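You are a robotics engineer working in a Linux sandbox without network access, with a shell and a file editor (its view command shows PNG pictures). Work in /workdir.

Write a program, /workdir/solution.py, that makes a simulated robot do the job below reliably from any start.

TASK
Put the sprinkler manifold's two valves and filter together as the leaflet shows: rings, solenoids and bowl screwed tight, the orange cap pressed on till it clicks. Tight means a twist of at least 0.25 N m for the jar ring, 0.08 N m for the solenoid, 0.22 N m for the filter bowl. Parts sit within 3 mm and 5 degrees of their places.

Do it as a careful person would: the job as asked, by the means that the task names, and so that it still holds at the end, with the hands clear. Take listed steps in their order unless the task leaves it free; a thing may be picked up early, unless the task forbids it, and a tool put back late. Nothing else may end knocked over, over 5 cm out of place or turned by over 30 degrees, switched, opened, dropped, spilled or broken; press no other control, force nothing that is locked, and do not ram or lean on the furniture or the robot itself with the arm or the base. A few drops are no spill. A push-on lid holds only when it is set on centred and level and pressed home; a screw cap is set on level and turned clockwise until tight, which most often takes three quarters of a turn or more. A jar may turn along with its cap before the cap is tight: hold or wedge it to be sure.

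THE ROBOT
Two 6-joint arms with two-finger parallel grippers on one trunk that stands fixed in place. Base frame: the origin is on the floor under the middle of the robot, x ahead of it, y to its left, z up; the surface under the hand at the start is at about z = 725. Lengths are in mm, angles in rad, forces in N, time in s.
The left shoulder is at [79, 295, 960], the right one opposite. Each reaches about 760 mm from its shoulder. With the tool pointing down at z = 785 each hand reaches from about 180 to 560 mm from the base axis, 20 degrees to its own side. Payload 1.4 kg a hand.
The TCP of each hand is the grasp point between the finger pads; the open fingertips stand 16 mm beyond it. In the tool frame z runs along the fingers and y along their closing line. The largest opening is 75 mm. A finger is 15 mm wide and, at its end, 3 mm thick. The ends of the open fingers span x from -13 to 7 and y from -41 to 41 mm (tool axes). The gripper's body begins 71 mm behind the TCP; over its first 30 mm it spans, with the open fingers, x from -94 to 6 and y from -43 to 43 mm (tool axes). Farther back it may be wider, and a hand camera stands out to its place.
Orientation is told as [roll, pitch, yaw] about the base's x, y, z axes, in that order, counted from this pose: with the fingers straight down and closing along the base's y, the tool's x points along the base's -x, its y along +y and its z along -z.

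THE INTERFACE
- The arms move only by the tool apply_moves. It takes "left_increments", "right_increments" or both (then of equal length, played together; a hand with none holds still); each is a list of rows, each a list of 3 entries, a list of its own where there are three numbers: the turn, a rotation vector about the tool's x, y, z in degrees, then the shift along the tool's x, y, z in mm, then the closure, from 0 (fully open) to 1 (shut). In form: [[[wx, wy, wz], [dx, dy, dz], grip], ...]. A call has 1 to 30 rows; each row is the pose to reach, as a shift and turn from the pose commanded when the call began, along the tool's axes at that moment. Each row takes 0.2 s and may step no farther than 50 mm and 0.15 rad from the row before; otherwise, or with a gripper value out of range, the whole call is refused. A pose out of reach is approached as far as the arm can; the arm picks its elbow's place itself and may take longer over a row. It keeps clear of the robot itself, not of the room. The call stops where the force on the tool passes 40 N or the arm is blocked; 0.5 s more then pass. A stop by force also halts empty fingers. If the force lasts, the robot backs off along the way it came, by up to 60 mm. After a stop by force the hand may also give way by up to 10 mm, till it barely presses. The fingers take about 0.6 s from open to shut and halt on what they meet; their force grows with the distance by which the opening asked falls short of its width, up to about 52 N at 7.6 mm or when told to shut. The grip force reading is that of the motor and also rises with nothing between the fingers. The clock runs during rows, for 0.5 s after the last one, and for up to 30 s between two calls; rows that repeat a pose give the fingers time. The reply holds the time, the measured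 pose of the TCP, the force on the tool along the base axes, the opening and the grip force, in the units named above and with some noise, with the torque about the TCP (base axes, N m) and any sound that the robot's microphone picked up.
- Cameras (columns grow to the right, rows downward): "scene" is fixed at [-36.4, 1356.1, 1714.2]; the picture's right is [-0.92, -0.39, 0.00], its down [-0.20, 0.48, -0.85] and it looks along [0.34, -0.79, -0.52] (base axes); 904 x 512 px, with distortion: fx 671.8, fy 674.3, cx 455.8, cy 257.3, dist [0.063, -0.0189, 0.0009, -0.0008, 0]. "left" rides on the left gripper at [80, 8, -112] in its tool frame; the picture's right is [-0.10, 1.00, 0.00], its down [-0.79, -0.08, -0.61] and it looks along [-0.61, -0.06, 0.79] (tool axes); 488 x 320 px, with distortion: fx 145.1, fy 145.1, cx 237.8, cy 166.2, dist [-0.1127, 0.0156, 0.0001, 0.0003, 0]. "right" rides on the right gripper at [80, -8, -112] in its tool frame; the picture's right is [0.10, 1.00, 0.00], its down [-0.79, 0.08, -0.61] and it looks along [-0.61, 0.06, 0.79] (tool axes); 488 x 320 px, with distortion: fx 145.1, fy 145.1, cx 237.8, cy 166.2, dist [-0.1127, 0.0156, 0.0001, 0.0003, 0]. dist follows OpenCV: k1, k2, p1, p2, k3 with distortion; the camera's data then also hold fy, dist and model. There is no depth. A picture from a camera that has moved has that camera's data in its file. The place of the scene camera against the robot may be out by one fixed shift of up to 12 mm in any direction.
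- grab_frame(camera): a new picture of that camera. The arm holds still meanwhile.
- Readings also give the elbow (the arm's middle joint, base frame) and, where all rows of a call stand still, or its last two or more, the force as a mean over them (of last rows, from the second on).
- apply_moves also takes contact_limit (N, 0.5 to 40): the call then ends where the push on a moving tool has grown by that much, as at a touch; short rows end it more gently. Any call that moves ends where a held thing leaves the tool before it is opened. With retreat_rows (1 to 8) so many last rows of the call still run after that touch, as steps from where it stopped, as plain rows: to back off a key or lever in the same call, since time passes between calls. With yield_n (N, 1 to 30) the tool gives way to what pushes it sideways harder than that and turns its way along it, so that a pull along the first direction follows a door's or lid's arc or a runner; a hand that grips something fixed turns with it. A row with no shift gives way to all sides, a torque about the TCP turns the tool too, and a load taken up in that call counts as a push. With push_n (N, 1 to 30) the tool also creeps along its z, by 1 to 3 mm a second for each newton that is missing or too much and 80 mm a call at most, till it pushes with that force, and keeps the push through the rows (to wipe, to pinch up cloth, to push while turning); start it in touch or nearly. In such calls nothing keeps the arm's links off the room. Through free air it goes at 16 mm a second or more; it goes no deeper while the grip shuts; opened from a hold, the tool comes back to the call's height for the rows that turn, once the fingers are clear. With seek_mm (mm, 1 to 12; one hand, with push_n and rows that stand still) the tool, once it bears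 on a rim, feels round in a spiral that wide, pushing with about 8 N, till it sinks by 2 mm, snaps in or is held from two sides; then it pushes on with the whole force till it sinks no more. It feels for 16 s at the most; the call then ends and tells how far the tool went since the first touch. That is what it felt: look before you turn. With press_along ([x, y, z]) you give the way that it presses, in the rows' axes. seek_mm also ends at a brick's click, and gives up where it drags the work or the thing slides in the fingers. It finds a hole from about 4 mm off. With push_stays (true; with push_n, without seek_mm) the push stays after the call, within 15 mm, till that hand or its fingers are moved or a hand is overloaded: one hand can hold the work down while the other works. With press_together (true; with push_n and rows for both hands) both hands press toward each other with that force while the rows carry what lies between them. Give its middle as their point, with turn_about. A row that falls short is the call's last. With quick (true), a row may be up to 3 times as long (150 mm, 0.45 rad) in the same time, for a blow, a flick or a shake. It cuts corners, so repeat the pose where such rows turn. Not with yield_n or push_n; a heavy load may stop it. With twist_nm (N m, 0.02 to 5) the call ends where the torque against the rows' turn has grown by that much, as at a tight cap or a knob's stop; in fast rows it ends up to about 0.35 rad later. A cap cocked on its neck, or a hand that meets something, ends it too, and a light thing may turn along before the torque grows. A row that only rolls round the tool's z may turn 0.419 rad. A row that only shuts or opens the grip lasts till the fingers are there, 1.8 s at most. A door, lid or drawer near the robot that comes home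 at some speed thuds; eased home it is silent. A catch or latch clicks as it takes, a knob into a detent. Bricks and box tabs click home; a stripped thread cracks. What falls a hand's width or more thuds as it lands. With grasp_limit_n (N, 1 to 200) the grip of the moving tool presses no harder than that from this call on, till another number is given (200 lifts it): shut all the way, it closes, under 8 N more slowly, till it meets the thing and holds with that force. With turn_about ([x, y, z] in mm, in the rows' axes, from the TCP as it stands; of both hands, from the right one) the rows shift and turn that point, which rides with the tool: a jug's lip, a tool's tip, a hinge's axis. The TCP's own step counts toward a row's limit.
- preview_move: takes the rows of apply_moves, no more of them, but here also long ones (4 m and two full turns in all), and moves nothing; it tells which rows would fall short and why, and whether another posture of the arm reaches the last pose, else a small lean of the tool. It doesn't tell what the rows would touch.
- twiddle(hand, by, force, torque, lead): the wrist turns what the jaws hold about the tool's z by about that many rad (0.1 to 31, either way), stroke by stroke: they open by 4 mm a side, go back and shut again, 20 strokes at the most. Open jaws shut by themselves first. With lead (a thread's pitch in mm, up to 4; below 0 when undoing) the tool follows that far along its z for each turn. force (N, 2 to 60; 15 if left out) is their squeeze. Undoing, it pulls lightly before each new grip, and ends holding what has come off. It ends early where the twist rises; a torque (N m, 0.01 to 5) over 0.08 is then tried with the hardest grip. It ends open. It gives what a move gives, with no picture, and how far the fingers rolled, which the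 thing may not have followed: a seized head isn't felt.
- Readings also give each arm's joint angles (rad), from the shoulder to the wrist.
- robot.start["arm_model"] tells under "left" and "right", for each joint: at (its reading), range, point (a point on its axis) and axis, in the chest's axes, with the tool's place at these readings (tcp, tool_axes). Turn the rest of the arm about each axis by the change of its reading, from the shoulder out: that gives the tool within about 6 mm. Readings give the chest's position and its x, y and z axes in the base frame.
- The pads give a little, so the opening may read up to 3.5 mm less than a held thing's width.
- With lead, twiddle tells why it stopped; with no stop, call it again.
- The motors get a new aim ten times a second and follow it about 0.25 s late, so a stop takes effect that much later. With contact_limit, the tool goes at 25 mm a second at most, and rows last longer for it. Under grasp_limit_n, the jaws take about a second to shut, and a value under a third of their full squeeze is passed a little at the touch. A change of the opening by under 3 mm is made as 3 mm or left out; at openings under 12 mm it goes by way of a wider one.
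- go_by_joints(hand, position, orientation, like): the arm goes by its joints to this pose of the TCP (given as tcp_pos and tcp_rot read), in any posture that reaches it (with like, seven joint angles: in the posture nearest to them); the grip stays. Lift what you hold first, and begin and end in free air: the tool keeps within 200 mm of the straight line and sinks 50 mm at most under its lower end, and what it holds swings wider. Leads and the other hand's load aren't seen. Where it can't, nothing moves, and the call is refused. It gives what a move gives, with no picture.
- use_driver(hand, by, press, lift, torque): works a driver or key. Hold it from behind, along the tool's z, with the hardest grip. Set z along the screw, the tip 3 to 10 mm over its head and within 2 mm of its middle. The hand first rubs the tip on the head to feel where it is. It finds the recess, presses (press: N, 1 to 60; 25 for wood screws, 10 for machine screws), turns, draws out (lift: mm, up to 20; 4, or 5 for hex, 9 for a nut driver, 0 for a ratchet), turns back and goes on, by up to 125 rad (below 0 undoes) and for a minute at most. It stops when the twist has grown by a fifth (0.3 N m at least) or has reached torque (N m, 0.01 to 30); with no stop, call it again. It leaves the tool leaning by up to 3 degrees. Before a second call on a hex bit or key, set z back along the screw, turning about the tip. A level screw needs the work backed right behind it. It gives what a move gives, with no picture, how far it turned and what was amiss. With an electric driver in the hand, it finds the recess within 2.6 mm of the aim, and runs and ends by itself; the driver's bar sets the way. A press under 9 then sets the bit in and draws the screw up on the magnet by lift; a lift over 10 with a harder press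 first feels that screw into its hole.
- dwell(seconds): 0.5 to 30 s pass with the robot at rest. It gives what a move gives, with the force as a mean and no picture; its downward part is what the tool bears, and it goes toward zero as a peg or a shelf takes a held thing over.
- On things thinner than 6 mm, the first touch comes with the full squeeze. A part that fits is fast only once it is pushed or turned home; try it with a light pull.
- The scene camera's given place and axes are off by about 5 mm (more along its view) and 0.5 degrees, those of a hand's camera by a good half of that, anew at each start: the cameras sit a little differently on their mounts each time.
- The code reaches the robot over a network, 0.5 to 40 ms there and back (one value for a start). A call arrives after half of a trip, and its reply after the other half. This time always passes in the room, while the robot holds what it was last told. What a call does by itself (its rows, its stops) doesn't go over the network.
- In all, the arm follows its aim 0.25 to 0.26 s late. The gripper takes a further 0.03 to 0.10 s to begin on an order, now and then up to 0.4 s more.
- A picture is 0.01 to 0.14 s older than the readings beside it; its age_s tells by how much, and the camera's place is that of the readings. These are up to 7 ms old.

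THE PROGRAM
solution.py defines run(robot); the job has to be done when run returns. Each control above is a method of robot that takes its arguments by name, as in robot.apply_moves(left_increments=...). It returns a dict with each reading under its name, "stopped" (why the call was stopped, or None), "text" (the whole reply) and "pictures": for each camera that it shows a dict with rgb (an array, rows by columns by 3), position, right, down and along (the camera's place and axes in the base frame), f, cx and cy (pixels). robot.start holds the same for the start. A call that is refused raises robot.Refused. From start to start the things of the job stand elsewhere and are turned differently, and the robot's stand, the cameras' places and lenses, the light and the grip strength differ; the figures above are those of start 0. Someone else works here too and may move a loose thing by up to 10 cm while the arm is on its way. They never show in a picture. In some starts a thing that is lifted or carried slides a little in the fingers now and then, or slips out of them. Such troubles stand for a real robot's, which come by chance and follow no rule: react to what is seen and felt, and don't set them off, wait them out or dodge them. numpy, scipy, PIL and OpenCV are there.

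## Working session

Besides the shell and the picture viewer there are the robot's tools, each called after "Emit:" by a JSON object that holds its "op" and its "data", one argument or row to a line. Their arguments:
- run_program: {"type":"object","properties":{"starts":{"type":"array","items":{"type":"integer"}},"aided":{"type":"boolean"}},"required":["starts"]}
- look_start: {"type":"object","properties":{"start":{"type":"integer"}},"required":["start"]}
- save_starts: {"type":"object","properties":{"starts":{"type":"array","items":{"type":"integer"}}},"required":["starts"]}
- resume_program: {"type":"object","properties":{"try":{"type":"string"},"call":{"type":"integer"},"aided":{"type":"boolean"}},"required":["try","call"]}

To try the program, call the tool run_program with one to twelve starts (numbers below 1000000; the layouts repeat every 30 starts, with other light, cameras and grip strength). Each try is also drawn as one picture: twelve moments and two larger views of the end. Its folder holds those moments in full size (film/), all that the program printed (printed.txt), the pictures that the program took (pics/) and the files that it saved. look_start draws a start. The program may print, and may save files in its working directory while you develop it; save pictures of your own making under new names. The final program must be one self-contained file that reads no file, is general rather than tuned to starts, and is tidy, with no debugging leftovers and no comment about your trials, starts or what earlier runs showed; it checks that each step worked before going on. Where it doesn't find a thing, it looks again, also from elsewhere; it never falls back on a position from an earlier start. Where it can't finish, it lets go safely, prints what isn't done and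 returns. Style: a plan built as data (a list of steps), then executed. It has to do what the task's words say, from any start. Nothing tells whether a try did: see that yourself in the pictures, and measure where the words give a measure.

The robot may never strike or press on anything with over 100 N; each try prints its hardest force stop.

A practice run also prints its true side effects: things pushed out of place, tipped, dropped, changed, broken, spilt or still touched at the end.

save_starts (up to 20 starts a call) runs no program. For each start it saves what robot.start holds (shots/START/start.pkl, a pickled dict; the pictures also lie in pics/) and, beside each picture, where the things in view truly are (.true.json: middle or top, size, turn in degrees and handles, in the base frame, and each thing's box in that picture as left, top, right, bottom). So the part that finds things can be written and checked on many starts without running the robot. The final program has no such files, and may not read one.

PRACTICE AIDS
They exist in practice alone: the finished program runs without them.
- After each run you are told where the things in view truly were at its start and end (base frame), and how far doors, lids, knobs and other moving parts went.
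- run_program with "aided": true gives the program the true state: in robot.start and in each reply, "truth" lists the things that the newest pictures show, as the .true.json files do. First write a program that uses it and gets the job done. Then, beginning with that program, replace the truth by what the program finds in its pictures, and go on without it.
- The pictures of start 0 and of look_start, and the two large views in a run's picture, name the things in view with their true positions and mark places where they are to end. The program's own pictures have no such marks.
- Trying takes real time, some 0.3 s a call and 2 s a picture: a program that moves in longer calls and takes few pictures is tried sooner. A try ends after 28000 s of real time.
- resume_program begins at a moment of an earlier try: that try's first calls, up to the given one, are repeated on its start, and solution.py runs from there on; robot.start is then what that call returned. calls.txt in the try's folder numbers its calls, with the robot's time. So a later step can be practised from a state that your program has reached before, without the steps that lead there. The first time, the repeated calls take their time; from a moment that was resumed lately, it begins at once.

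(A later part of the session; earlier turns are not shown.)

```bash
cd /workdir; wc -l src/*.py; cat src/f_bench.py
```

```text
   126 src/a_geometry.py
   145 src/b_shapes.py
   136 src/c_model.py
   162 src/d_vision.py
   324 src/e_arm.py
   313 src/f_bench.py
   287 src/g_finding.py
   289 src/h_plan.py
   174 src/i_skills.py
   376 src/j_fitting.py
   220 src/k_job.py
  2552 total
# ---------------------------------------------------------------- the bench: looking and getting about

LINK = Lathe([(0, -40, MIRROR), (42, -40), (42, 40), (0, 40)])
UNSEEN = [(Box((-300, 230), (-360, 360), (-12, 95)), frame())]
CAMERA_NOISE = spread(.03 * DEG, .12)


def find_board(pictures):
    """The board's rough pose: a wooden oblong with a dark middle, on green, in the fixed camera."""
    view, cell = View(pictures["scene"]), 4
    xs, ys = np.arange(100, 1100, cell), np.arange(-800, 700, cell)
    pixels = view.project(np.stack(grid(xs, ys, [BOARD_TOP]), 1))
    red, green, blue = np.log(view.sample(pixels) + 10).T
    warmth = np.clip(2 * red - green - blue, -.2, .8) * view.shows(pixels)
    top = np.dstack([warmth.reshape(len(xs), -1), .5 * np.clip(green, 3.8, 4.8).reshape(len(xs), -1)])
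    best = (-np.inf, None)
    for heading in np.arange(-24, 25, 3) * DEG:
        x, y, _ = (np.stack(grid(np.arange(-65, 66), np.arange(-100, 101), [0]), 1) * cell @ turn(Z, heading)).T
        wood = (abs(x) < BOARD_HALF[0]) & (abs(y) < BOARD_HALF[1])
        dark = (abs(x - 35) < 48) & (abs(y) < 122)
        rim = (abs(x + 15) < BOARD_HALF[0] + 15) & (abs(y) < BOARD_HALF[1] + 20) & ~wood
        wood &= ~dark
        pattern = np.stack([wood / wood.sum() - .6 * rim / rim.sum() - .4 * dark / dark.sum(),
                            .4 * wood / wood.sum() - .4 * dark / dark.sum()], 1).reshape(131, 201, 2)
        score = cv2.matchTemplate(top.astype(np.float32), pattern.astype(np.float32), cv2.TM_CCORR)
        i, j = np.unravel_index(score.argmax(), score.shape)
        if score[i, j] > best[0]:
            best = score[i, j], frame(turn(Z, heading), (xs[i + 65], ys[j + 100], BOARD_TOP))
    return best[1]


def likeness(seen, expected):
    ratio = np.log((seen + 12) / (expected + 12))
    light = ratio.mean(-1, keepdims=True)
    return np.exp(-.5 * ((light[..., 0] / .45) ** 2 + (norm(ratio - light) / .18) ** 2))


def search(score, mean, covariance, rounds, draws, random):
    """The cross-entropy method: draw, keep the best and draw again around them."""
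    for _ in range(rounds):
        tries = np.vstack([mean, random.multivariate_normal(mean, covariance, draws, method="eigh")])
        scores = score(tries)
        best = tries[np.argsort(-scores)[:draws // 8]]
        mean, covariance = best[:draws // 16].mean(0), .2 * covariance + .9 * np.cov(best.T)
    return best[0], scores.max()


@cache
def part_balls(kind):
    """Balls along the rims and flanks of a part."""
    balls = []
    for radius, _, low, high in kind.shape.drums:
        z, a = grid(np.linspace(low + 1, high - 1, int((high - low) / 14) + 2),
                    np.linspace(0, 2 * np.pi, int(radius / 2) + 4, endpoint=False))
        balls.append(np.c_[(radius - 1) * np.cos(a), (radius - 1) * np.sin(a), z, 1 + 0 * z])
    return np.vstack(balls)


class Bench:
    """What is known of the board, the manifold, the parts and the two arms."""

    def __init__(self, robot):
        self.robot = robot
        self.arms = [Arm(robot, hand) for hand in SIDES]
        self.board = find_board(robot.start["pictures"])
        self.manifold, self.manifold_doubt = self.board, spread(0, 0)
        self.parts, self.surveyed = [], False
        self.goodwill = 0.      # toward faint finds; it grows as a part is sought in vain
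        self.loosen(.6)
        self.random = np.random.default_rng(0)

    def other(self, arm):
        return self.arms[arm is self.arms[0]]

    def missing(self, kind):
        return kind.count - sum(part.kind is kind for part in self.parts)

    def loosen(self, play):
        """The manifold may have shifted between its cleats, and the board on the table."""
        self.manifold_doubt = self.manifold_doubt + spread((1e-5, 1e-5, play / 150), (play, play, 1e-3))
        for arm in self.arms:
            arm.calibration.loosen(play)

    def fixture(self, *skipped):
        """The board, the manifold and the parts that are fitted to it."""
        return (placed(self.board, BOARD) + placed(self.manifold, MANIFOLD)
                + [p.body for p in self.parts if p.port and p not in skipped])

    def scenery(self, *skipped):
        """The table and the loose parts."""
        skipped += tuple(arm.part for arm in self.arms)
        return placed(self.board, TABLE) + [p.body for p in self.parts if not p.port and p not in skipped]

    def all_but(self, *skipped):
        return self.fixture(*skipped) + self.scenery(*skipped)

    def arm_bodies(self, arm):
        return arm.bodies(arm.pose) + [(LINK, shift(*p)) for p in arm.link_balls(arm.readings)]

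    def obstacles(self, *skipped):
        return self.all_but(*skipped) + placed(self.board, SURROUNDINGS + ([] if self.surveyed else UNSEEN))

    def on_floor(self, points):
        """The places on the board or the table below some points."""
        local = carry(inverse(self.board), points)
        local[..., 2] = np.where((abs(local[..., :2]) < BOARD_HALF).all(-1), 0, -BOARD_THICK)
        return carry(self.board, local)

    def on_top(self, points):
        """The places where things would land if they fell at some points."""
        eye = self.board[:3, 3] + 1e5 * Z
        rays = unit(points - eye)
        return eye + rays * cast(placed(self.board, TABLE) + self.fixture(), eye, rays)[0][:, None]

    # ---- looking

    def look(self, arm):
        """Take a picture with a hand's camera, and find the camera's pose by the fixture."""
        view = View(self.robot.grab_frame(camera=arm.hand)["pictures"][arm.hand])
        expected = view.pose = arm.calibration.camera(arm.readings)
        doubt = arm.calibration.doubt(arm.readings) + CAMERA_NOISE
        others = self.scenery() + [(a.part.body[0], a.pose @ a.hold) for a in self.arms if a.part]
        view.hands = arm.bodies(arm.pose) + self.arm_bodies(self.other(arm))
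        view.balance(self.fixture() + others)
        fits = []
        for more, wanted in ((0, .33), (4, .25), (15, 0)):
            fits.append((*self.fit_camera(arm, view, expected, doubt + spread(more * DEG / 5, more), others), more))
            if max(fit[0] for fit in fits) > wanted:
                break
        share, pose, manifold_motion, before, after, more = max(fits, key=lambda fit: fit[0] - fit[-1] / 300)
        view.trusted = share > .25
        view.pose = pose if view.trusted else expected
        if view.trusted:
            for each in self.arms:
                each.calibration.loosen(more * (share > fits[0][0] + .1))
            # What the picture alone says is what the fit has gained over the prediction.
            stiffness = np.linalg.inv(before[:6, :6])
            noise = np.linalg.inv(np.linalg.inv(after[:6, :6]) - .9999 * stiffness)
            step = untwist(pose @ inverse(expected), expected[:3, 3])
            seen = twist(step + noise @ stiffness @ step, expected[:3, 3]) @ expected
            arm.calibration.learn(arm.readings, seen, noise + CAMERA_NOISE)
            self.shift_manifold(manifold_motion, after[6:, 6:])
        view.hands[:len(PALM) + 2] = arm.bodies(view.pose @ inverse(arm.mount))
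        seen_by(self, arm, view, locals())  #dbg
        return view

    def fit_camera(self, arm, view, expected, doubt, others):
        """Fit the camera and the manifold together: the share of the outline that was found, the
        camera's pose, the manifold's motion, and the doubt about both before and after."""
        view.pose, middle = expected, self.manifold[:3, 3]
        before = np.block([[doubt, np.zeros((6, 6))], [np.zeros((6, 6)), self.manifold_doubt]])
        blur = view.focal[0] * np.sqrt(np.trace(doubt[:3, :3]) + np.trace(doubt[3:, 3:]) / 200 ** 2)
        if blur > 6:
            self.place_roughly(view, doubt, others)
        for reach in (8, 5, 3) if blur > 4 else (5, 3):
            view.hands[:len(PALM) + 2] = arm.bodies(view.pose @ inverse(arm.mount))
            edges = find_edges(view, self.fixture(), others, reach)
            if edges is None:
                return 0, expected, frame(), before, before
            slopes = np.c_[-edges.slopes(view.eye), edges.slopes(middle) * (edges.owners >= len(BOARD))[:, None]]
            prior = np.r_[untwist(expected @ inverse(view.pose), view.eye), np.zeros(6)]
            x, information, share = fit_edges([edges], slopes, prior, before * 3, reach)
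            view.pose = twist(x[:6], view.eye) @ view.pose
        return share, view.pose, twist(x[6:], middle), before, np.linalg.inv(information / 3 + np.linalg.inv(before))

    def shift_manifold(self, motion, doubt):
        self.manifold, self.manifold_doubt = motion @ self.manifold, doubt
        for part in self.parts:
            if part.port:
                part.pose = motion @ part.pose

    def place_roughly(self, view, doubt, others):
        """Bring the camera near its pose by the colours of the board, the manifold and the table."""
        pixels = view.pixels(6)
        rays = view.rays(pixels)
        depth, colours, _ = cast(self.fixture() + others, view.eye, rays)
        free = cast(view.hands, view.eye, rays)[2] < 0
        mask = np.zeros(view.image.shape[:2], np.float32)
        mask[tuple(pixels[free].astype(int).T[::-1])] = 1
        mask = cv2.dilate(mask, np.ones((6, 6)))
        points = view.eye + rays * np.minimum(depth, 1e4)[:, None]
        near = (abs(carry(inverse(self.board), points) + [40, 0, 0]) < [185, 350, 100]).all(1)
        keep = self.random.permutation(np.flatnonzero(free & near & np.isfinite(colours[:, 0])))[:900]
        soft, stiffness = cv2.GaussianBlur(view.image, None, 1.5), np.linalg.inv(doubt)

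        def score(xs):
            pixels = view.project(carry(inverse(twist(xs, view.eye)), points[keep]))
            shown = view.sample(pixels, mask) * view.shows(pixels)
            return (((likeness(view.sample(pixels, soft), colours[keep]) - .5) * shown).sum(1)
                    - .5 * ((xs @ stiffness) * xs).sum(1))
        if len(keep):
            view.pose = twist(search(score, np.zeros(6), doubt * 1.5, 9, 240, self.random)[0], view.eye) @ view.pose

    # ---- getting about

    def room(self, arm, angles, obstacles, opening=None):
        """The least gap between the arm, with what it holds, and the obstacles, for each set of angles."""
        balls = hand_balls(arm["opening"] if opening is None else opening)
        if arm.part:
            load = part_balls(arm.part.kind)
            balls = np.vstack([balls, np.c_[carry(arm.hold, load[:, :3]), load[:, 3]]])
        links = arm.link_balls(angles)
        points = np.concatenate([carry(arm.tool_at(angles), balls[:, :3]), links], 1)
        radii = np.r_[balls[:, 3], np.full(links.shape[1], 40)]
        return np.minimum(gaps(obstacles, points, radii).min(1),
                          gaps(self.arm_bodies(self.other(arm)), points[:, ::5], radii[::5] + 30).min(1))

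    def detours(self, arm, ends):
        """Corners of ways between two poses: first straight over the bench at some height, then at random."""
        outward = unit((ends[:, :3, 3] - arm.shoulder[:3, 3]) * [1, 1, 0])
        start, stop = angles = arm.angles_for(ends)
        for inward, level in product((.25, -.1), (0, 50, 80, 110, 140, 175, 210)):
            rise = np.maximum(BOARD_TOP + level - ends[:, 2, 3], 0)[:, None] * (level > 0)
            yield start, *arm.angles_for(moved(ends, rise * (Z - inward * outward))), stop
        high = np.c_[angles[:, :1], np.tile(arm.angles_for(self.rest_pose(arm))[1:], (2, 1))]
        for _ in range(80):
            lifted = arm.angles_for(moved(ends, self.random.normal((0, 0, 20), 12, (2, 3))))
            lifted = np.where(slack(lifted)[:, None] > .02, lifted, angles)
            far = lifted + self.random.uniform(.1, 1, (2, 1)) * (high - lifted) + self.random.normal(0, .08, (2, 6))
            yield start, lifted[0], *far, lifted[1], stop

    def route(self, arm, tool):
        """Joint readings that lead to a pose, over whatever stands between, and the room at each; or None."""
        ends, obstacles = np.array([arm.aim, tool]), self.obstacles()
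        wanted = np.minimum(self.room(arm, arm.angles_for(ends), obstacles) - 1.5, 14)
        best = (-np.inf, None)
        for number, corners in enumerate(map(np.array, self.detours(arm, ends))):
            if best[0] >= -number / 7 or wanted[1] < -2:
                break
            if slack(corners[1:-1]).min() < min(.02, slack(corners[[0, -1]]).min()) or np.isnan(corners).any():
                continue
            path = np.vstack([np.linspace(a, b, int(norm(b - a) / .035) + 2)[1:] for a, b in zip(corners, corners[1:])])
            away = norm(arm.tool_at(path)[:, None, :3, 3] - ends[:, :3, 3])
            room = self.room(arm, path, obstacles)
            spare = (room - np.minimum((wanted + .15 * away).min(1), 14)).min()
            needed = np.minimum((wanted + .3 * np.maximum(away - 20, 0)).min(1), 4)
            if spare > best[0] and (room > needed).all() and slack(path).min() > min(slack(corners).min(), 0) - .01:
                best = spare, (path, room)
        number > 7 and note("route", number, best[0], wanted)  #dbg
        return best[1]

    def travel(self, arm, tool, make_way=True):
        if arm.adrift:
            with suppress(self.robot.Refused):
                arm.go_by_joints(arm.command)
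        way, other = self.route(arm, tool), self.other(arm)
        if way is None and make_way and not other.part:
            self.park(other, False)
            way = self.route(arm, tool)
        if way is None:
            arm.mishaps.append(arm.angles_for(tool))
            raise Trouble("no clear way for the arm")
        path, room = way
        if not arm.follow(path, np.clip(1.3 * minimum_filter1d(room, 5), 7, 28 if arm.part else 39)):
            raise Trouble("the arm was stopped on its way")
        arm.adrift = norm(arm.command[:3, 3] - arm.reading[:3, 3]) > 5

    def rest_pose(self, arm):
        return tool_pose(arm.shoulder[:3, 3] + (240, 110 * arm.side, -20), 25 * DEG * arm.side)

    def park(self, arm, make_way=True):
        if norm(arm.pose[:3, 3] - self.rest_pose(arm)[:3, 3]) > 40:
            self.travel(arm, self.rest_pose(arm), make_way)

    def viewpoints(self, arm, target, distance=150, elevation=55 * DEG, aside=0.):
        """Tool poses that show a point, with their costs, the nearest to the wish first."""
        offset = target - arm.shoulder[:3, 3]
        swing, tilt, below, far = grid(np.arange(-60, 61, 15) * DEG, np.arange(-20, 51, 10) * DEG,
                                       np.array([4, 12, 22]) * DEG, distance * np.array([1, 1.2, 1.45, 1.75, 2.1]))
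        heading = np.arctan2(offset[1], offset[0]) + swing
        tools = tool_pose(np.zeros(3), heading, tilt)
        sight = tool_pose(np.zeros(3), heading, tilt + below)[:, :3, 2]
        tools[:, :3, 3] = target - far[:, None] * sight - (tools @ arm.mount)[:, :3, 3]
        angles = arm.angles_for(tools)
        cost = (3 * np.log(far / distance) + 2 * abs(np.pi / 2 - tilt - below - elevation)
                + abs(swing - aside) + abs(below - 12 * DEG) + arm.dislike(angles))
        order = np.argsort(cost)
        order = order[slack(angles[order]) > .1]
        obstacles = self.obstacles()
        for first in range(0, len(order), 25):
            some = order[first:first + 25]
            for i in some[self.room(arm, angles[some], obstacles) > 18]:
                yield cost[i], tools[i]

    def look_at(self, arm, target, **wish):
        for _, tool in self.viewpoints(arm, target, **wish):
            self.travel(arm, tool)
            return self.look(arm)
        raise Trouble("no place to look from")

    def look_closely(self, target):
        """Two pictures of a place, from different sides."""
        arm = self.arms[int(carry(inverse(self.board), target)[1] < 10)]
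        self.park(self.other(arm))
        first = np.sign(target[1] - (arm.pose @ arm.mount)[1, 3]) * 35 * DEG
        return [self.look_at(arm, target, distance=125, elevation=50 * DEG, aside=aside) for aside in (first, -first)]

    def survey(self):
        """Pictures of the whole working area. The first survey also calibrates the hands; later
        ones look from other places."""
        stations = np.array([(-60, 60, 0), (-130, 20, -30), (40, 130, 25), (-170, 160, 25), (-110, 270, -20),
                             (60, 280, -30), (50, 260, 30)])
        views = []
        for arm in self.arms:
            self.park(self.other(arm))
            own = []
            for x, y, aside in stations + self.surveyed * self.random.uniform(-1, 1, stations.shape) * (40, 30, 20):
                target = carry(self.board, (x, y * arm.side, 0))
                own.append(self.look_at(arm, target, distance=220, aside=aside * DEG * arm.side))
            if not self.surveyed:
                arm.find_fingers(own[:4])
            views += [view for view in own if view.trusted]
        return views
```

```bash
cd /workdir; cat src/i_skills.py
```

```text
# ---------------------------------------------------------------- taking and setting down

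def refit(bench, part, views, doubt, centre=None, reaches=(5, 3)):
    """Fit a part's pose to pictures; tell the share of its outline that was found."""
    centre = part.middle if centre is None else centre
    motion, _, share = fit_bodies(views, [part.body], bench.all_but(part), centre, doubt, reaches)
    note("refit", part.kind.name, len(views), untwist(motion, part.middle) * ([57] * 3 + [1] * 3), share)  #dbg
    part.pose = motion @ part.pose
    return share


def tool_for(target, hold, near):
    """The tool's pose that brings a held part to the target, rolled to be most like another."""
    m = target[:3, :3].T @ near[:3, :3] @ hold[:3, :3]
    return target @ frame(turn(Z, np.arctan2(m[1, 0] - m[0, 1], m[0, 0] + m[1, 1]))) @ inverse(hold)


def home_in(arm, tool, point, away, across, height=1., bias=np.zeros(6), tries=4):
    """Come to a pose from one side, again and again, till what the joints' friction leaves of
    the way is made up for. The miss is judged at a point; the correction is returned."""
    for attempt in range(tries):
        aim = twist(bias, point) @ tool
        if attempt:
            arrived = arm.through([moved(aim, k * away + s * tool[:3, 1])
                                   for k, s in ((.7, 0), (1, 2), (1, 0), (.65, 0), (.3, 0), (0, 0), (0, 0))])
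        else:
            arrived = arm.straight(aim, 7)
        if not arrived:
            raise Trouble("the hand was stopped")
        miss = untwist(tool @ inverse(arm.pose), point)
        note("miss", miss * ([57] * 3 + [1] * 3))  #dbg
        if norm(miss[3:]) > 11:
            raise Trouble("the hand is held back")
        if norm(miss[3:5]) < across and abs(miss[5]) < height or attempt == tries - 1:
            return bias + np.r_[np.zeros(5), miss[5]] / 2
        bias = np.clip(bias + np.clip(miss, -3, 3) * (.8 if attempt < 1 else .55), -8, 8)


def clear_of(bench, arm, tool, openings, wanted, way=None):
    """The nearest pose on the fingers' straight way out of a pose at which they have room."""
    backs = moved(tool, np.arange(25, 106, 10)[:, None] * (way_out(tool) if way is None else way))
    angles, obstacles = arm.angles_for(backs), bench.obstacles()
    room = np.min([bench.room(arm, angles, obstacles, opening) for opening in openings], 0)
    return backs[np.where(slack(angles) > .02, np.minimum(room, wanted), -np.inf).argmax()]


def come_near(bench, arm, tool, opening):
    bench.park(bench.other(arm))
    arm.set_opening(opening)
    bench.travel(arm, clear_of(bench, arm, tool, [opening], 11))


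def withdraw(bench, arm):
    arm.straight(clear_of(bench, arm, arm.aim, (0, 25, 50, FULL_OPENING), 7), 8)


def held_at(kind, tool, pose, grip):
    """A part's pose in the tool's frame once the fingers have brought it into their middle."""
    hold = inverse(tool) @ pose @ shift(*kind.shape.middle)
    if abs(hold[1, 2]) > .7:
        return inverse(grip)
    axis = unit(hold[:3, 2] * [1, 0, 1])
    place = hold[:3, 3] * [1, 0, 1] + inverse(grip)[:3, 3] * Y
    return frame(np.stack([np.cross(Y, axis), Y, axis], 1), place) @ shift(*-kind.shape.middle)


def reach_for(bench, part, leg):
    """Bring the open fingers round a part, if it is still there; the grip is returned."""
    grip = inverse(part.pose) @ leg.take
    come_near(bench, leg.arm, leg.take, open_width(leg.radius))
    view = bench.look(leg.arm)
    here, *others = Finder(bench, part.kind, [Evidence(view, bench, (part,))], (part,)).around(part.pose)
    found(bench, part, here, [view], "reach", others)  #dbg
    best = max([here] + [o for o in others if o.likely and o.worth > 3 * here.worth], key=lambda find: find.worth)
    offset, cosine = Part(part.kind, best.pose).middle - part.middle, best.pose[:3, 2] @ part.axis
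    if best.quality + best.share < 0 or norm(offset) > 12 or (abs(cosine) if part.kind.reversible else cosine) < .9:
        raise Missed(f"the {part.kind.name} has moved")
    line = unit(part.middle - view.eye)
    offset -= line * (offset @ line)
    if norm(offset) > 2.5:
        # Where the pictures disagree, the one from this hand tells best where the fingers must go.
        part.pose = moved(part.pose, offset)
        refit(bench, part, [view], spread(.3 * DEG, (1, 1, 1 + norm(offset) / 2), along(line)[:3, :3]))
    else:
        refit(bench, part, part.views + [view], spread(.3 * DEG, (1, 1, .3)))
    tool, part.views = part.pose @ grip, []
    home_in(leg.arm, tool, tool[:3, 3], 6 * way_out(tool), 1.3, .9, tries=3)
    return grip


def take(bench, part, leg):
    arm, kind = leg.arm, part.kind
    grip = reach_for(bench, part, leg)
    arm.squeeze(kind.squeeze)
    note("shut", arm["opening"], 2 * leg.radius, arm["gripper_force"])  #dbg
    if not max(2 * leg.radius - 5, 1) < arm["opening"] < 2 * leg.radius + 2:
        raise Missed(f"the fingers missed the {kind.name}")
    bench.look(arm)
    arm.part, arm.width, arm.hold = part, arm["opening"], held_at(kind, arm.pose, part.pose, grip)
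    arm.holds, part.seated = [arm.hold], False
    if not arm.straight(moved(arm.aim, 22 * Z), 6):
        raise Trouble(f"the {kind.name} does not come away")


def unseat(bench, part):
    """On its stand a soft ring's wall cannot be got at. It is pinched across and worked up and
    sideways, twisting to and fro, so that it comes to lie askew."""
    part.pose = frame(EYE, part.middle - part.kind.shape.middle)
    _, leg = Stance(bench, Grips(pinches(part.kind)), part.pose, bench.obstacles(part)).best(3)
    if leg is None:
        raise Trouble(f"no way to take the {part.kind.name}")
    arm, share = leg.arm, np.arange(1, 71) / 70
    reach_for(bench, part, leg)
    arm.squeeze(7, 2 * leg.radius - 8)
    aside = arm.aim[:3, 1] * bench.random.choice((-1, 1))
    turns = np.outer(np.arccos(np.cos(14 * np.pi * share)) / np.pi, -20 * DEG * Z)
    tools = twist(np.c_[turns, np.outer(share, 14 * Z) + np.outer(share ** 2, 10 * aside)], part.middle) @ arm.aim
    for stroke in np.split(tools, 7):
        arm.through(stroke)
    arm.set_opening(open_width(leg.radius))
    withdraw(bench, arm)


def check_hold(bench, arm, views, doubtful=False):
    """Measure the held part. It is taken to sit as it was gripped, unless the pictures are clearly
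    better met if it has slid between the pads or, where in doubt, swung about the closing line."""
    part, tool, others = arm.part, arm.pose, bench.all_but(arm.part)
    slips = [(0, 0, 0, 4 * np.cos(a), 0, 4 * np.sin(a)) for a in np.arange(6) * 60 * DEG]
    slips += [(0, swing * DEG, 0, 0, 0, 0) for swing in (-12, 0, 12) if doubtful]
    guesses = [(hold, .5, .5, 0) for hold in arm.holds]
    guesses += [(hold, 3 if doubtful else 1.5, 2, 3 if doubtful else 6) for hold in twist(np.array(slips), 8 * Z) @ arm.holds[0]]
    fits = []
    for hold, swing, slide, margin in guesses:
        doubt = spread(np.array([.5, swing, .5]) * DEG, (slide, .6, slide), tool[:3, :3])
        motion = fit_bodies(views, [(part.kind.shape, tool @ hold)], others, carry(tool, 8 * Z), doubt, (4 + bool(margin), 3))[0]
        pose = motion @ tool @ hold
        fits.append((outline_met(views, (part.kind.shape, pose), others) - margin, margin, pose))
    _, slid, part.pose = max(fits, key=lambda fit: fit[0])
    arm.hold = inverse(tool) @ part.pose
    arm.holds[1:] = [arm.hold] if slid else arm.holds[1:]
    note("hold", np.array([f[0] for f in fits]).round(), "SLID" if slid else "", untwist(arm.hold @ inverse(arm.holds[0]), 8 * Z)[[1, 3, 4, 5]] * [57, 1, 1, 1])  #dbg
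    mark(bench, part, views)  #dbg


def watch(bench, arm, point):
    """Bring the other hand's camera to where it sees a point from the side."""
    watcher = bench.other(arm)
    own = unit((point - (arm.pose @ arm.mount)[:3, 3]) * [1, 1, 0])
    choices = []
    for cost, tool in islice(bench.viewpoints(watcher, point, 160, 35 * DEG, -30 * DEG * watcher.side), 30):
        sight = unit((point - (tool @ watcher.mount)[:3, 3]) * [1, 1, 0])
        choices.append((cost + 3 * (sight @ own) ** 2, tool))
    if not choices:
        return []
    bench.travel(watcher, min(choices, key=lambda choice: choice[0])[1])
    return [watcher]


def let_go(arm):
    """Take the strain off the arm and open the fingers."""
    part, arm.part = arm.part, None
    part.pose = arm.pose @ arm.hold
    arm.through([arm.pose])
    arm.set_opening(open_width(arm["opening"] / 2 + 1 + part.kind.soft))


def set_down(bench, leg):
    arm, part = leg.arm, leg.arm.part
    bench.travel(arm, moved(tool_for(leg.target, arm.hold, leg.put), 20 * Z))
    check_hold(bench, arm, [bench.look(arm)])
    arm.straight(moved(tool_for(leg.target, arm.hold, leg.put), -3.5 * Z), 5)
    let_go(arm)
    part.pose = frame(leg.target[:3, :3], np.r_[part.pose[:2, 3], leg.target[2, 3]])
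    withdraw(bench, arm)
```

```bash
cd /workdir; cat src/j_fitting.py
```

```text
# ---------------------------------------------------------------- fitting

@dataclass(frozen=True)
class Narrow:
    """Where a part has to find its way: its lip goes over a post or into a bore."""
    rim: float              # the height of the post's or bore's rim above the board
    radius: float
    slant: float = 0        # the lip comes down with its near edge low over a post, its far edge into a bore
    lip: float = 0          # the height of the lip on the part
    hidden: bool = False    # it is a hole out of sight, in the bottom of a wider bore


@dataclass(frozen=True)
class Step:
    """Heights are those of the part's foot above the board."""
    kind: Kind
    port: str
    narrow: Narrow
    rest: float             # where it comes to rest
    guides: tuple = ()      # the kinds of parts that it is aimed at, if not the port itself
    fasten: object = None   # how it is then screwed or pressed on
    home: float = None      # and where that leaves it
    torque: float = None    # N m
    pitch: float = None
    lean: float = 8 * DEG   # at most, as it rests

    def pose(self, bench, height):
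        return bench.manifold @ shift(*PORTS[self.port], height)

    def top(self, bench):
        """The height of whatever stands on the port."""
        return max([self.narrow.rim] + [self.misfit(bench, part.pose)[2] + part.kind.length
                                        for part in bench.parts if part.port == self.port])

    def plan_leg(self, bench, part):
        rim, slant = self.narrow.rim, self.narrow.slant
        if self.kind.soft:
            return plan_leg(bench, part, self.pose(bench, rim + 3), slants=(slant / 2, slant))
        return plan_leg(bench, part, self.pose(bench, self.rest), sweep=3 if self.torque else 0,
                        slants=(0, slant)[:1 + bool(slant)], rise=self.top(bench) + 11 - self.rest)

    def misfit(self, bench, pose):
        """How far a part is off the port's axis, how it leans and how high it is."""
        local = inverse(self.pose(bench, 0)) @ pose
        middle = carry(local, self.kind.shape.middle) - self.kind.shape.middle
        return norm(middle[:2]), angle_between(local[:3, 2], Z), middle[2]

    def is_placed(self, bench, part):
        offset, lean, height = self.misfit(bench, part.pose)
        return offset < 3.5 and lean < self.lean and height < self.rest + 3.5

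    def is_done(self, bench, part):
        _, lean, height = self.misfit(bench, part.pose)
        fast = not self.fasten or lean < 5 * DEG and height < self.home + 2 + part.tight and (part.tight or not self.torque)
        return self.is_placed(bench, part) and fast


def sight(bench, step, arms, doubtful=False):
    """Measure the held part against its guides in the same pictures, so the cameras' errors cancel."""
    views = [bench.look(arm) for arm in arms]
    parts = [p for p in bench.parts if p.port == step.port and p.kind in step.guides]
    guides = [p.body for p in parts] or placed(bench.manifold, [MOUTHS[step.port]])
    others = [body for body in bench.all_but(*parts) if parts or norm(body[1][:3, 3] - guides[0][1][:3, 3]) > 1]
    others.append((arms[0].part.body[0], arms[0].pose @ arms[0].hold))
    centre = step.pose(bench, step.narrow.rim)[:3, 3]
    for view in views:
        doubt = spread(1e-4, (.9, .9, .2), along(unit(centre - view.eye))[:3, :3])
        motion, _, share = fit_bodies([view], guides, others, centre, doubt, (3,), above=centre[2] - 40)
        note("guide", untwist(motion, centre)[3:], share)  #dbg
        view.pose, view.hands = inverse(motion) @ view.pose, placed(inverse(motion), view.hands)
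    check_hold(bench, arms[0], views, doubtful or step.kind.soft)


class Insertion:
    """Sets a held part in its place as one does by hand: it comes down slanting and a little
    short, slides on till its low edge meets the wall, and straightens as it sinks."""

    def __init__(self, bench, step, arm, near):
        self.bench, self.step, self.arm, self.arms, self.near = bench, step, arm, [arm], near
        self.narrow, self.bias, self.station = step.narrow, np.zeros(6), None
        if step.kind.soft:
            self.forward = unit(near[:3, 1] * [1, 1, 0]) * -np.sign(arm.hold[1, 3])
        else:
            self.forward = unit(np.cross(near[:3, 1], Z))
            self.forward *= np.sign(self.forward @ (near[:3, 3] - self.arm.shoulder[:3, 3]))
        self.across = np.cross(Z, self.forward)
        self.seat = step.rest + self.narrow.lip - self.narrow.rim
        self.above = step.top(bench) + 11 + self.narrow.lip - self.narrow.rim

    @property
    def point(self):
        return self.step.pose(self.bench, self.narrow.rim)[:3, 3]

    def tool(self, up, ahead=0., aside=0., slant=0., roll=0.):
        """The tool's pose with the lip's middle so far from the rim's."""
        level = self.step.pose(self.bench, self.narrow.rim - self.narrow.lip)
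        lean = twist(np.r_[roll * self.forward - slant * self.across, np.zeros(3)], self.point + up * Z)
        tool = lean @ moved(tool_for(level, self.arm.hold, self.near), up * Z)
        return moved(tool, ahead * self.forward + aside * self.across)

    def play(self, *stations):
        """Run on through stations (the arguments of tool), in small steps from each to the next."""
        stations = np.array([np.r_[station, np.zeros(5)][:5] for station in (self.station, *stations)])
        rows = [row for a, b in zip(stations, stations[1:])
                for row in np.linspace(a, b, int(norm((a - b) * [1, 1, 1, 50, 50]) / 2) + 2)[1:]]
        self.station = stations[-1]
        if not self.arm.through([twist(self.bias, self.point) @ self.tool(*row) for row in rows]):
            raise Trouble("the hand was stopped")

    def steer(self):
        """Make up for what the part has lagged sideways."""
        miss = carry((self.tool(*self.station) - self.arm.pose) @ self.arm.hold, self.narrow.lip * Z)[:2]
        if norm(miss) > 1:
            self.bias = self.bias + np.r_[0, 0, 0, np.clip(.6 * miss, -1.5, 1.5), 0]

    def home_in(self, station, across, height, tries=4):
        self.station = station
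        self.bias = home_in(self.arm, self.tool(*station), self.point, 5 * Z, across, height, self.bias, tries)

    @property
    def lip(self):
        return carry(self.arm.pose @ self.arm.hold, self.narrow.lip * Z)

    @property
    def depth(self):
        """How far the lip is below the rim."""
        return self.point[2] - self.lip[2]

    def reachable(self, slant):
        """As much of a slant as the arm can reach."""
        slants = slant * np.linspace(1, 0, 5)
        angles = self.arm.angles_for(np.array([(self.tool(-2, 3, 0, s), self.tool(self.above, 0, 0, s)) for s in slants]))
        return slants[np.minimum(slack(angles).min(1), .04).argmax()]

    def approach(self):
        """Bring the part over whatever stands on the port, and the other hand's camera beside it."""
        bench, step, slant = self.bench, self.step, self.reachable(max(self.narrow.slant, 0))
        bench.travel(self.arm, self.tool(self.above, slant=slant))
        self.arms += watch(bench, self.arm, step.pose(bench, step.top(bench))[:3, 3])
        sight(bench, step, self.arms)
        self.home_in((self.above - 4, 0, 0, slant), 1.2, 2, 3)

    def lower(self, goal, slant=0.):
        """Go down to a height, never far ahead of the part; where it catches, look and rock it."""
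        for size in (1, 2, 0):
            before = -np.inf
            while before + 2 < self.depth < -goal - 1.5:
                before = self.depth
                self.play((max(goal - 2, -before - 9), 0, 0, slant))
                self.steer()
                state(self.bench, self.arm, self.step, "sink")  #dbg
            if self.depth > -goal - 1.5 or not size:
                return self.depth > -goal - 2
            sight(self.bench, self.step, self.arms, size > 1)
            low, rock = max(goal - 2.5, -self.depth - 6), 2.5 * DEG * size
            self.play(*[(low, (1 + size) * np.cos(a), (1 + size) * np.sin(a), self.reachable(-rock * np.cos(a)), -rock * np.sin(a))
                        for a in np.arange(7) * 72 * DEG], (low, 0, 0, slant))
            state(self.bench, self.arm, self.step, "rocked")  #dbg

    def hover(self, ahead, aside, slant, doubtful=False):
        """Come to just above the rim, and aim."""
        up = 4 + self.narrow.radius * abs(slant)
        if self.depth < -up - 35 and not self.lower(up + 5, slant):
            raise Blocked(f"something is in the way of the {self.step.kind.name}")
        self.home_in((up + 1, ahead, aside, slant), 9, 9, 1)
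        sight(self.bench, self.step, self.arms, doubtful)
        self.home_in((up, ahead, aside, slant), .5, 1.2)
        state(self.bench, self.arm, self.step, "entry")  #dbg

    def enter(self):
        """Get the lip past the rim; where it catches, circle a little."""
        _, ahead, aside, slant = self.station
        self.play(*[(-1.2, ahead, aside, slant), (-1.7, 2, aside, slant), (-3.2, 1)] * bool(slant), (-4.5,))
        self.steer()
        state(self.bench, self.arm, self.step, "enter")  #dbg
        if self.depth < 2.2:
            self.play(*[(-3.5, 3 * np.cos(a) - 1.5 * bool(slant), 3 * np.sin(a)) for a in np.arange(8) * 72 * DEG], (-4.5,))
            state(self.bench, self.arm, self.step, "circled")  #dbg
        return self.depth > min(2, -self.seat - 1)

    def insert(self):
        for number, (slanted, aside) in enumerate([(1, 0), (1, 0), (0, 0), (1, 1), (1, -1)]):
            slant = self.reachable(self.narrow.slant * slanted)
            short = np.clip(self.narrow.radius / 4, 1.2, 3) if slant else .4
            self.hover(-short, aside, slant, number > 0)
            if self.enter() and self.lower(self.seat):
                return self.play((self.seat - 1,))
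            self.arm.straight(moved(self.arm.aim, (max(self.depth, 0) + 10) * Z), 5)
        raise Blocked(f"the {self.step.kind.name} does not go in")

    def touch(self, up, place):
        """Set the lip down on a bottom of about this height with a light push; tell where it has got to."""
        self.play((up + 6, *self.station[1:3]), (up + 6, *place))
        self.home_in((up + 2.5, *place), .7, 9, 2)
        angles = self.arm.angles_for(twist(self.bias, self.point) @ self.tool(up - 2, *place))
        if not self.arm.follow([angles, angles + self.arm.give(angles, self.point, -5 * Z)], 2):
            raise Trouble("the hand was stopped")
        state(self.bench, self.arm, self.step, f"touch {place}")  #dbg
        return np.array([self.forward, self.across, Z]) @ (self.lip - self.point)

    def feel(self):
        """Find a hidden hole by touch: first feel how deep the bottom is beside it, then try
        the likeliest place that is left, again and again, till the part sinks deeper than that."""
        self.hover(0, 0, 0)
        places = np.stack(grid(np.arange(-5, 5.1, .5), np.arange(-3, 3.1, .5)), 1)
        touches = [self.touch(0, (0, 3.2))]
        for _ in range(14):
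            bottom = min(max(touch[2] for touch in touches), 2.5)
            odds = np.exp(-norm((places - (-.5, 0)) / (3, 1.8)) ** 2)
            for *place, up in touches:
                near = .9 * np.exp(-(norm(places - place) / 1.4) ** 4)
                odds *= near + .02 if up < bottom - 2.5 else 1 - near
            touches.append(self.touch(bottom, places[odds.argmax()]))
            if touches[-1][2] < min(bottom, 1) - 2.5:
                return
        raise Blocked(f"the {self.step.kind.name} does not go in")

    def hook(self):
        """A ring that is held by its wall is hooked over the post, drawn against it and levelled."""
        slant = self.reachable(self.narrow.slant)
        self.hover(-2, 0, slant)
        self.play((2, -2, 0, slant), (2, 2, 0, slant))
        for _ in range(2):
            sight(self.bench, self.step, self.arms)
            miss = (self.arm.pose @ self.arm.hold)[:3, 3] - self.point
            ahead, aside = miss @ self.forward, miss @ self.across
            state(self.bench, self.arm, self.step, "hooked")  #dbg
            if ahead > -.9 and abs(aside) < .6:
                break
            self.play(self.station + (0, .9 * max(-ahead - .3, 0), -.9 * aside, 0, 0))
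        self.play((-2, *self.station[1:3], min(slant, 4 * DEG)))
        state(self.bench, self.arm, self.step, "levelled")  #dbg


def press(arm, point, forces, travel=np.inf):
    """Push straight down on a point, harder and harder, till there is a snap or the hand has gone
    so far. The command runs ahead by what the joints give, so the hand keeps its place and its angle."""
    aim, start, bias = arm.aim, arm.pose, np.zeros(6)
    for force in forces:
        angles = arm.angles_for(twist(bias, point) @ aim)
        arm.follow([angles + arm.give(angles, point, -force * Z)], 3)
        drift = untwist(arm.pose @ inverse(start), point)
        note("press", force, drift[3:], sounds(arm))  #dbg
        if "snap" in arm.reply["text"] or -drift[5] > travel or arm.reply["stopped"]:
            break
        bias = bias - drift * [.5, .5, .5, .75, .75, 0]
    arm.follow([arm.angles_for(aim)], 6)


def snap_on(bench, step, part):
    """Press on the middle of a cap with the shut fingers' lower corner."""
    point, choices, obstacles = carry(part.pose, part.kind.length * Z), [], bench.obstacles()
    for arm in bench.arms:
        offset = point - arm.shoulder[:3, 3]
        swing, tilt = grid(np.arange(-45, 46, 15) * DEG, np.arange(15, 71, 5) * DEG)
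        tools = tool_pose(point, np.arctan2(offset[1], offset[0]) + swing, tilt) @ shift(*-CORNERS[0])
        angles = arm.angles_for(moved(tools, 8 * Z))
        costs = reach_cost(angles) + 2 * tilt + abs(swing) + 10 / np.clip(bench.room(arm, angles, obstacles, 0), .1, 7)
        costs = np.where(slack(angles) > .15, costs, np.inf)
        choices.append((costs.min(), arm, tools[costs.argmin()]))
    cost, arm, tool = min(choices, key=lambda choice: choice[0])
    if cost > 10:
        raise Trouble(f"no way to press on the {part.kind.name}")
    come_near(bench, arm, tool, 0)
    bench.look(arm)
    bias = home_in(arm, moved(tool, 4 * Z), point, 5 * Z, 1, 1.2)
    arm.straight(twist(bias, point) @ moved(tool, -1.5 * Z), 3)
    press(arm, point, range(5, 36, 5))
    withdraw(bench, arm)


def push_down(bench, step, part):
    """Push a ring down its post with the open fingertips, one on its high side and one on its low."""
    rim, width = step.pose(bench, step.narrow.rim)[:3, 3], 2 * step.narrow.radius + 4.5
    stance = Stance(bench, Grips(pinches(part.kind)), step.pose(bench, step.narrow.rim - 2.4), bench.obstacles(part))
    stance.costs += 3 * abs(stance.rolled[:, :3, 0] @ unit(part.axis * [1, 1, 0]))
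    _, leg = stance.best(1)
    if leg is None:
        raise Trouble(f"no way to press on the {part.kind.name}")
    above = max(part.middle[2] + part.kind.length / 2 + width / 2 * norm(part.axis[:2]) - rim[2], 0)
    arm, rotation, point = leg.arm, frame(leg.take[:3, :3]), rim + above * Z
    tool = moved(rotation, point - min(carry(rotation, CORNERS[:2]), key=lambda corner: corner[2]))
    come_near(bench, arm, moved(tool, 3 * Z), width)
    error = arm["opening"] - width
    if abs(error) > .7:
        arm.set_opening(width + 8)
        arm.set_opening(width - error)
    bench.look(arm)
    bias = home_in(arm, moved(tool, 8 * Z), rim, 5 * Z, 9, 9, tries=1)
    bench.look(arm)
    bias = home_in(arm, moved(tool, 3 * Z), rim, 5 * Z, .5, 1.2, bias)
    arm.straight(twist(bias, rim) @ moved(tool, -2 * Z), 2)
    press(arm, point, (1, 2, 3, 4, 5.5, 7, 9, 11, 14, 17, 20, 24, 28), above + 14)
    arm.straight(moved(tool, 4 * Z), 6)
    withdraw(bench, arm)


def best_stroke(bench, part, pose):
    """The grip and the angle for the strokes that screw a part down to a pose."""
    stance, choices = Stance(bench, Grips.of(part.kind), pose, bench.obstacles(part)), []
    for sweep in (13, 11, 9, 7, 5, 3):
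        cost, leg = stance.best(sweep)
        choices.append((cost + 25 / sweep, leg, sweep * 10 * DEG))
    _, leg, span = min(choices, key=lambda choice: choice[0])
    if leg is None:
        raise Trouble(f"no way to turn the {part.kind.name}")
    return leg, span


def arc(tool, centre, start, end, step=.14):
    """Poses of the tool on its way clockwise round an upright axis."""
    angles = np.linspace(start, end, int(abs(end - start) / step) + 2)[1:]
    return twist(np.outer(-angles, np.eye(6)[2]), centre) @ tool


def gauge(bench, step, arm, part):
    """Look at a part on its thread: how high it is, and how far the last stroke has dragged the work."""
    height, expected = step.misfit(bench, part.pose)[2], inverse(arm.pose) @ part.pose
    bench.loosen(1)
    view, part.pose = bench.look(arm), step.pose(bench, height)
    dragged = (part.pose - arm.pose @ expected)[:3, 3] * (1 - Z)
    refit(bench, part, [view], spread(1 * DEG, (.8, .8, 1.5)))
    found(bench, part, None, [view], "screw")  #dbg
    offset, _, height = step.misfit(bench, part.pose)
    if offset > 3.5:
        raise Trouble(f"the {part.kind.name} is off its thread")
    part.pose = step.pose(bench, height)
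    return height, dragged


def stroke(arm, part, leg, tools, torque):
    """Grip, turn and let go; tell how far the hand turned and whether the twist stopped it."""
    arm.squeeze(part.kind.squeeze)
    if abs(arm["opening"] - 2 * leg.radius + 1.5) > 4:
        raise Trouble(f"the fingers missed the {part.kind.name}")
    start = arm.pose
    free = arm.through(tools, twist_nm=torque)
    stalled, turned = "torque" in (arm.reply["stopped"] or ""), -rotvec((arm.pose @ inverse(start))[:3, :3])[2]
    note("turn", turned / DEG, arm["opening"], arm["gripper_force"], "STALL" * stalled, [s for s in sounds(arm) if "torque" not in s])  #dbg
    if free:
        arm.through([arm.pose])
    arm.set_opening(open_width(leg.radius))
    return turned, stalled


def screw(bench, step, part):
    """Turn a part clockwise, stroke by stroke, till it is down and the twist stops the hand at once.
    The strokes begin so as to make up for the arm's lag, and end so as not to drag the board along."""
    leg, span = best_stroke(bench, part, step.pose(bench, step.home))
    arm, grip = leg.arm, inverse(leg.target) @ leg.take
    part.pose = step.pose(bench, step.misfit(bench, part.pose)[2])
    note("stroke", arm.hand, span / DEG, angle_between(leg.take[:3, 2], -Z) / DEG)  #dbg
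    come_near(bench, arm, part.pose @ grip, open_width(leg.radius))
    bench.look(arm)
    arm.straight(part.pose @ grip, 7)
    torque, stalls, idle, lag, lead = 1.1 * step.torque, 0, 0., np.zeros(3), np.zeros(3)
    for number in range(int(2 * np.pi * ((step.rest - step.home) / step.pitch + 5) / span)):
        height, dragged = gauge(bench, step, arm, part)
        idle += span * (height < step.home + 1.5)
        if height < step.home + 3:
            # Fingers that slip on a part that is down have turned it harder than was asked.
            part.tight = stalls >= 2 or idle > 2 * np.pi * (2.5 / step.pitch + 2)
        elif stalls >= 2:
            torque, stalls = 1.5 * torque, 0
        if part.tight or torque > 3 * step.torque:
            break
        tool, centre = part.pose @ grip, part.pose[:3, 3]
        if number:
            lag, lead = (lag + arm.lag(centre) * (1 - Z)) / 2, np.clip(lead - .7 * dragged, -5, 5)
        note("drag", dragged[:2], "lag", lag[:2], "lead", lead[:2], "h", height)  #dbg
        tools = arc(moved(tool, -1.5 * Z), centre, 0, span, .14 if height > step.home + 1.6 else .08)
        turned, stalled = stroke(arm, part, leg, moved(tools, np.linspace(lag, lead, len(tools) + 1)[1:]), torque)
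        stalls = stalls + 1 if stalled and turned < 15 * DEG else 0
        part.pose = step.pose(bench, max(height - step.pitch * turned / (2 * np.pi), step.home - 1))
        arm.through(moved(np.array([*arc(part.pose @ grip, centre, turned, 0), part.pose @ grip]), lag))
    withdraw(bench, arm)
```

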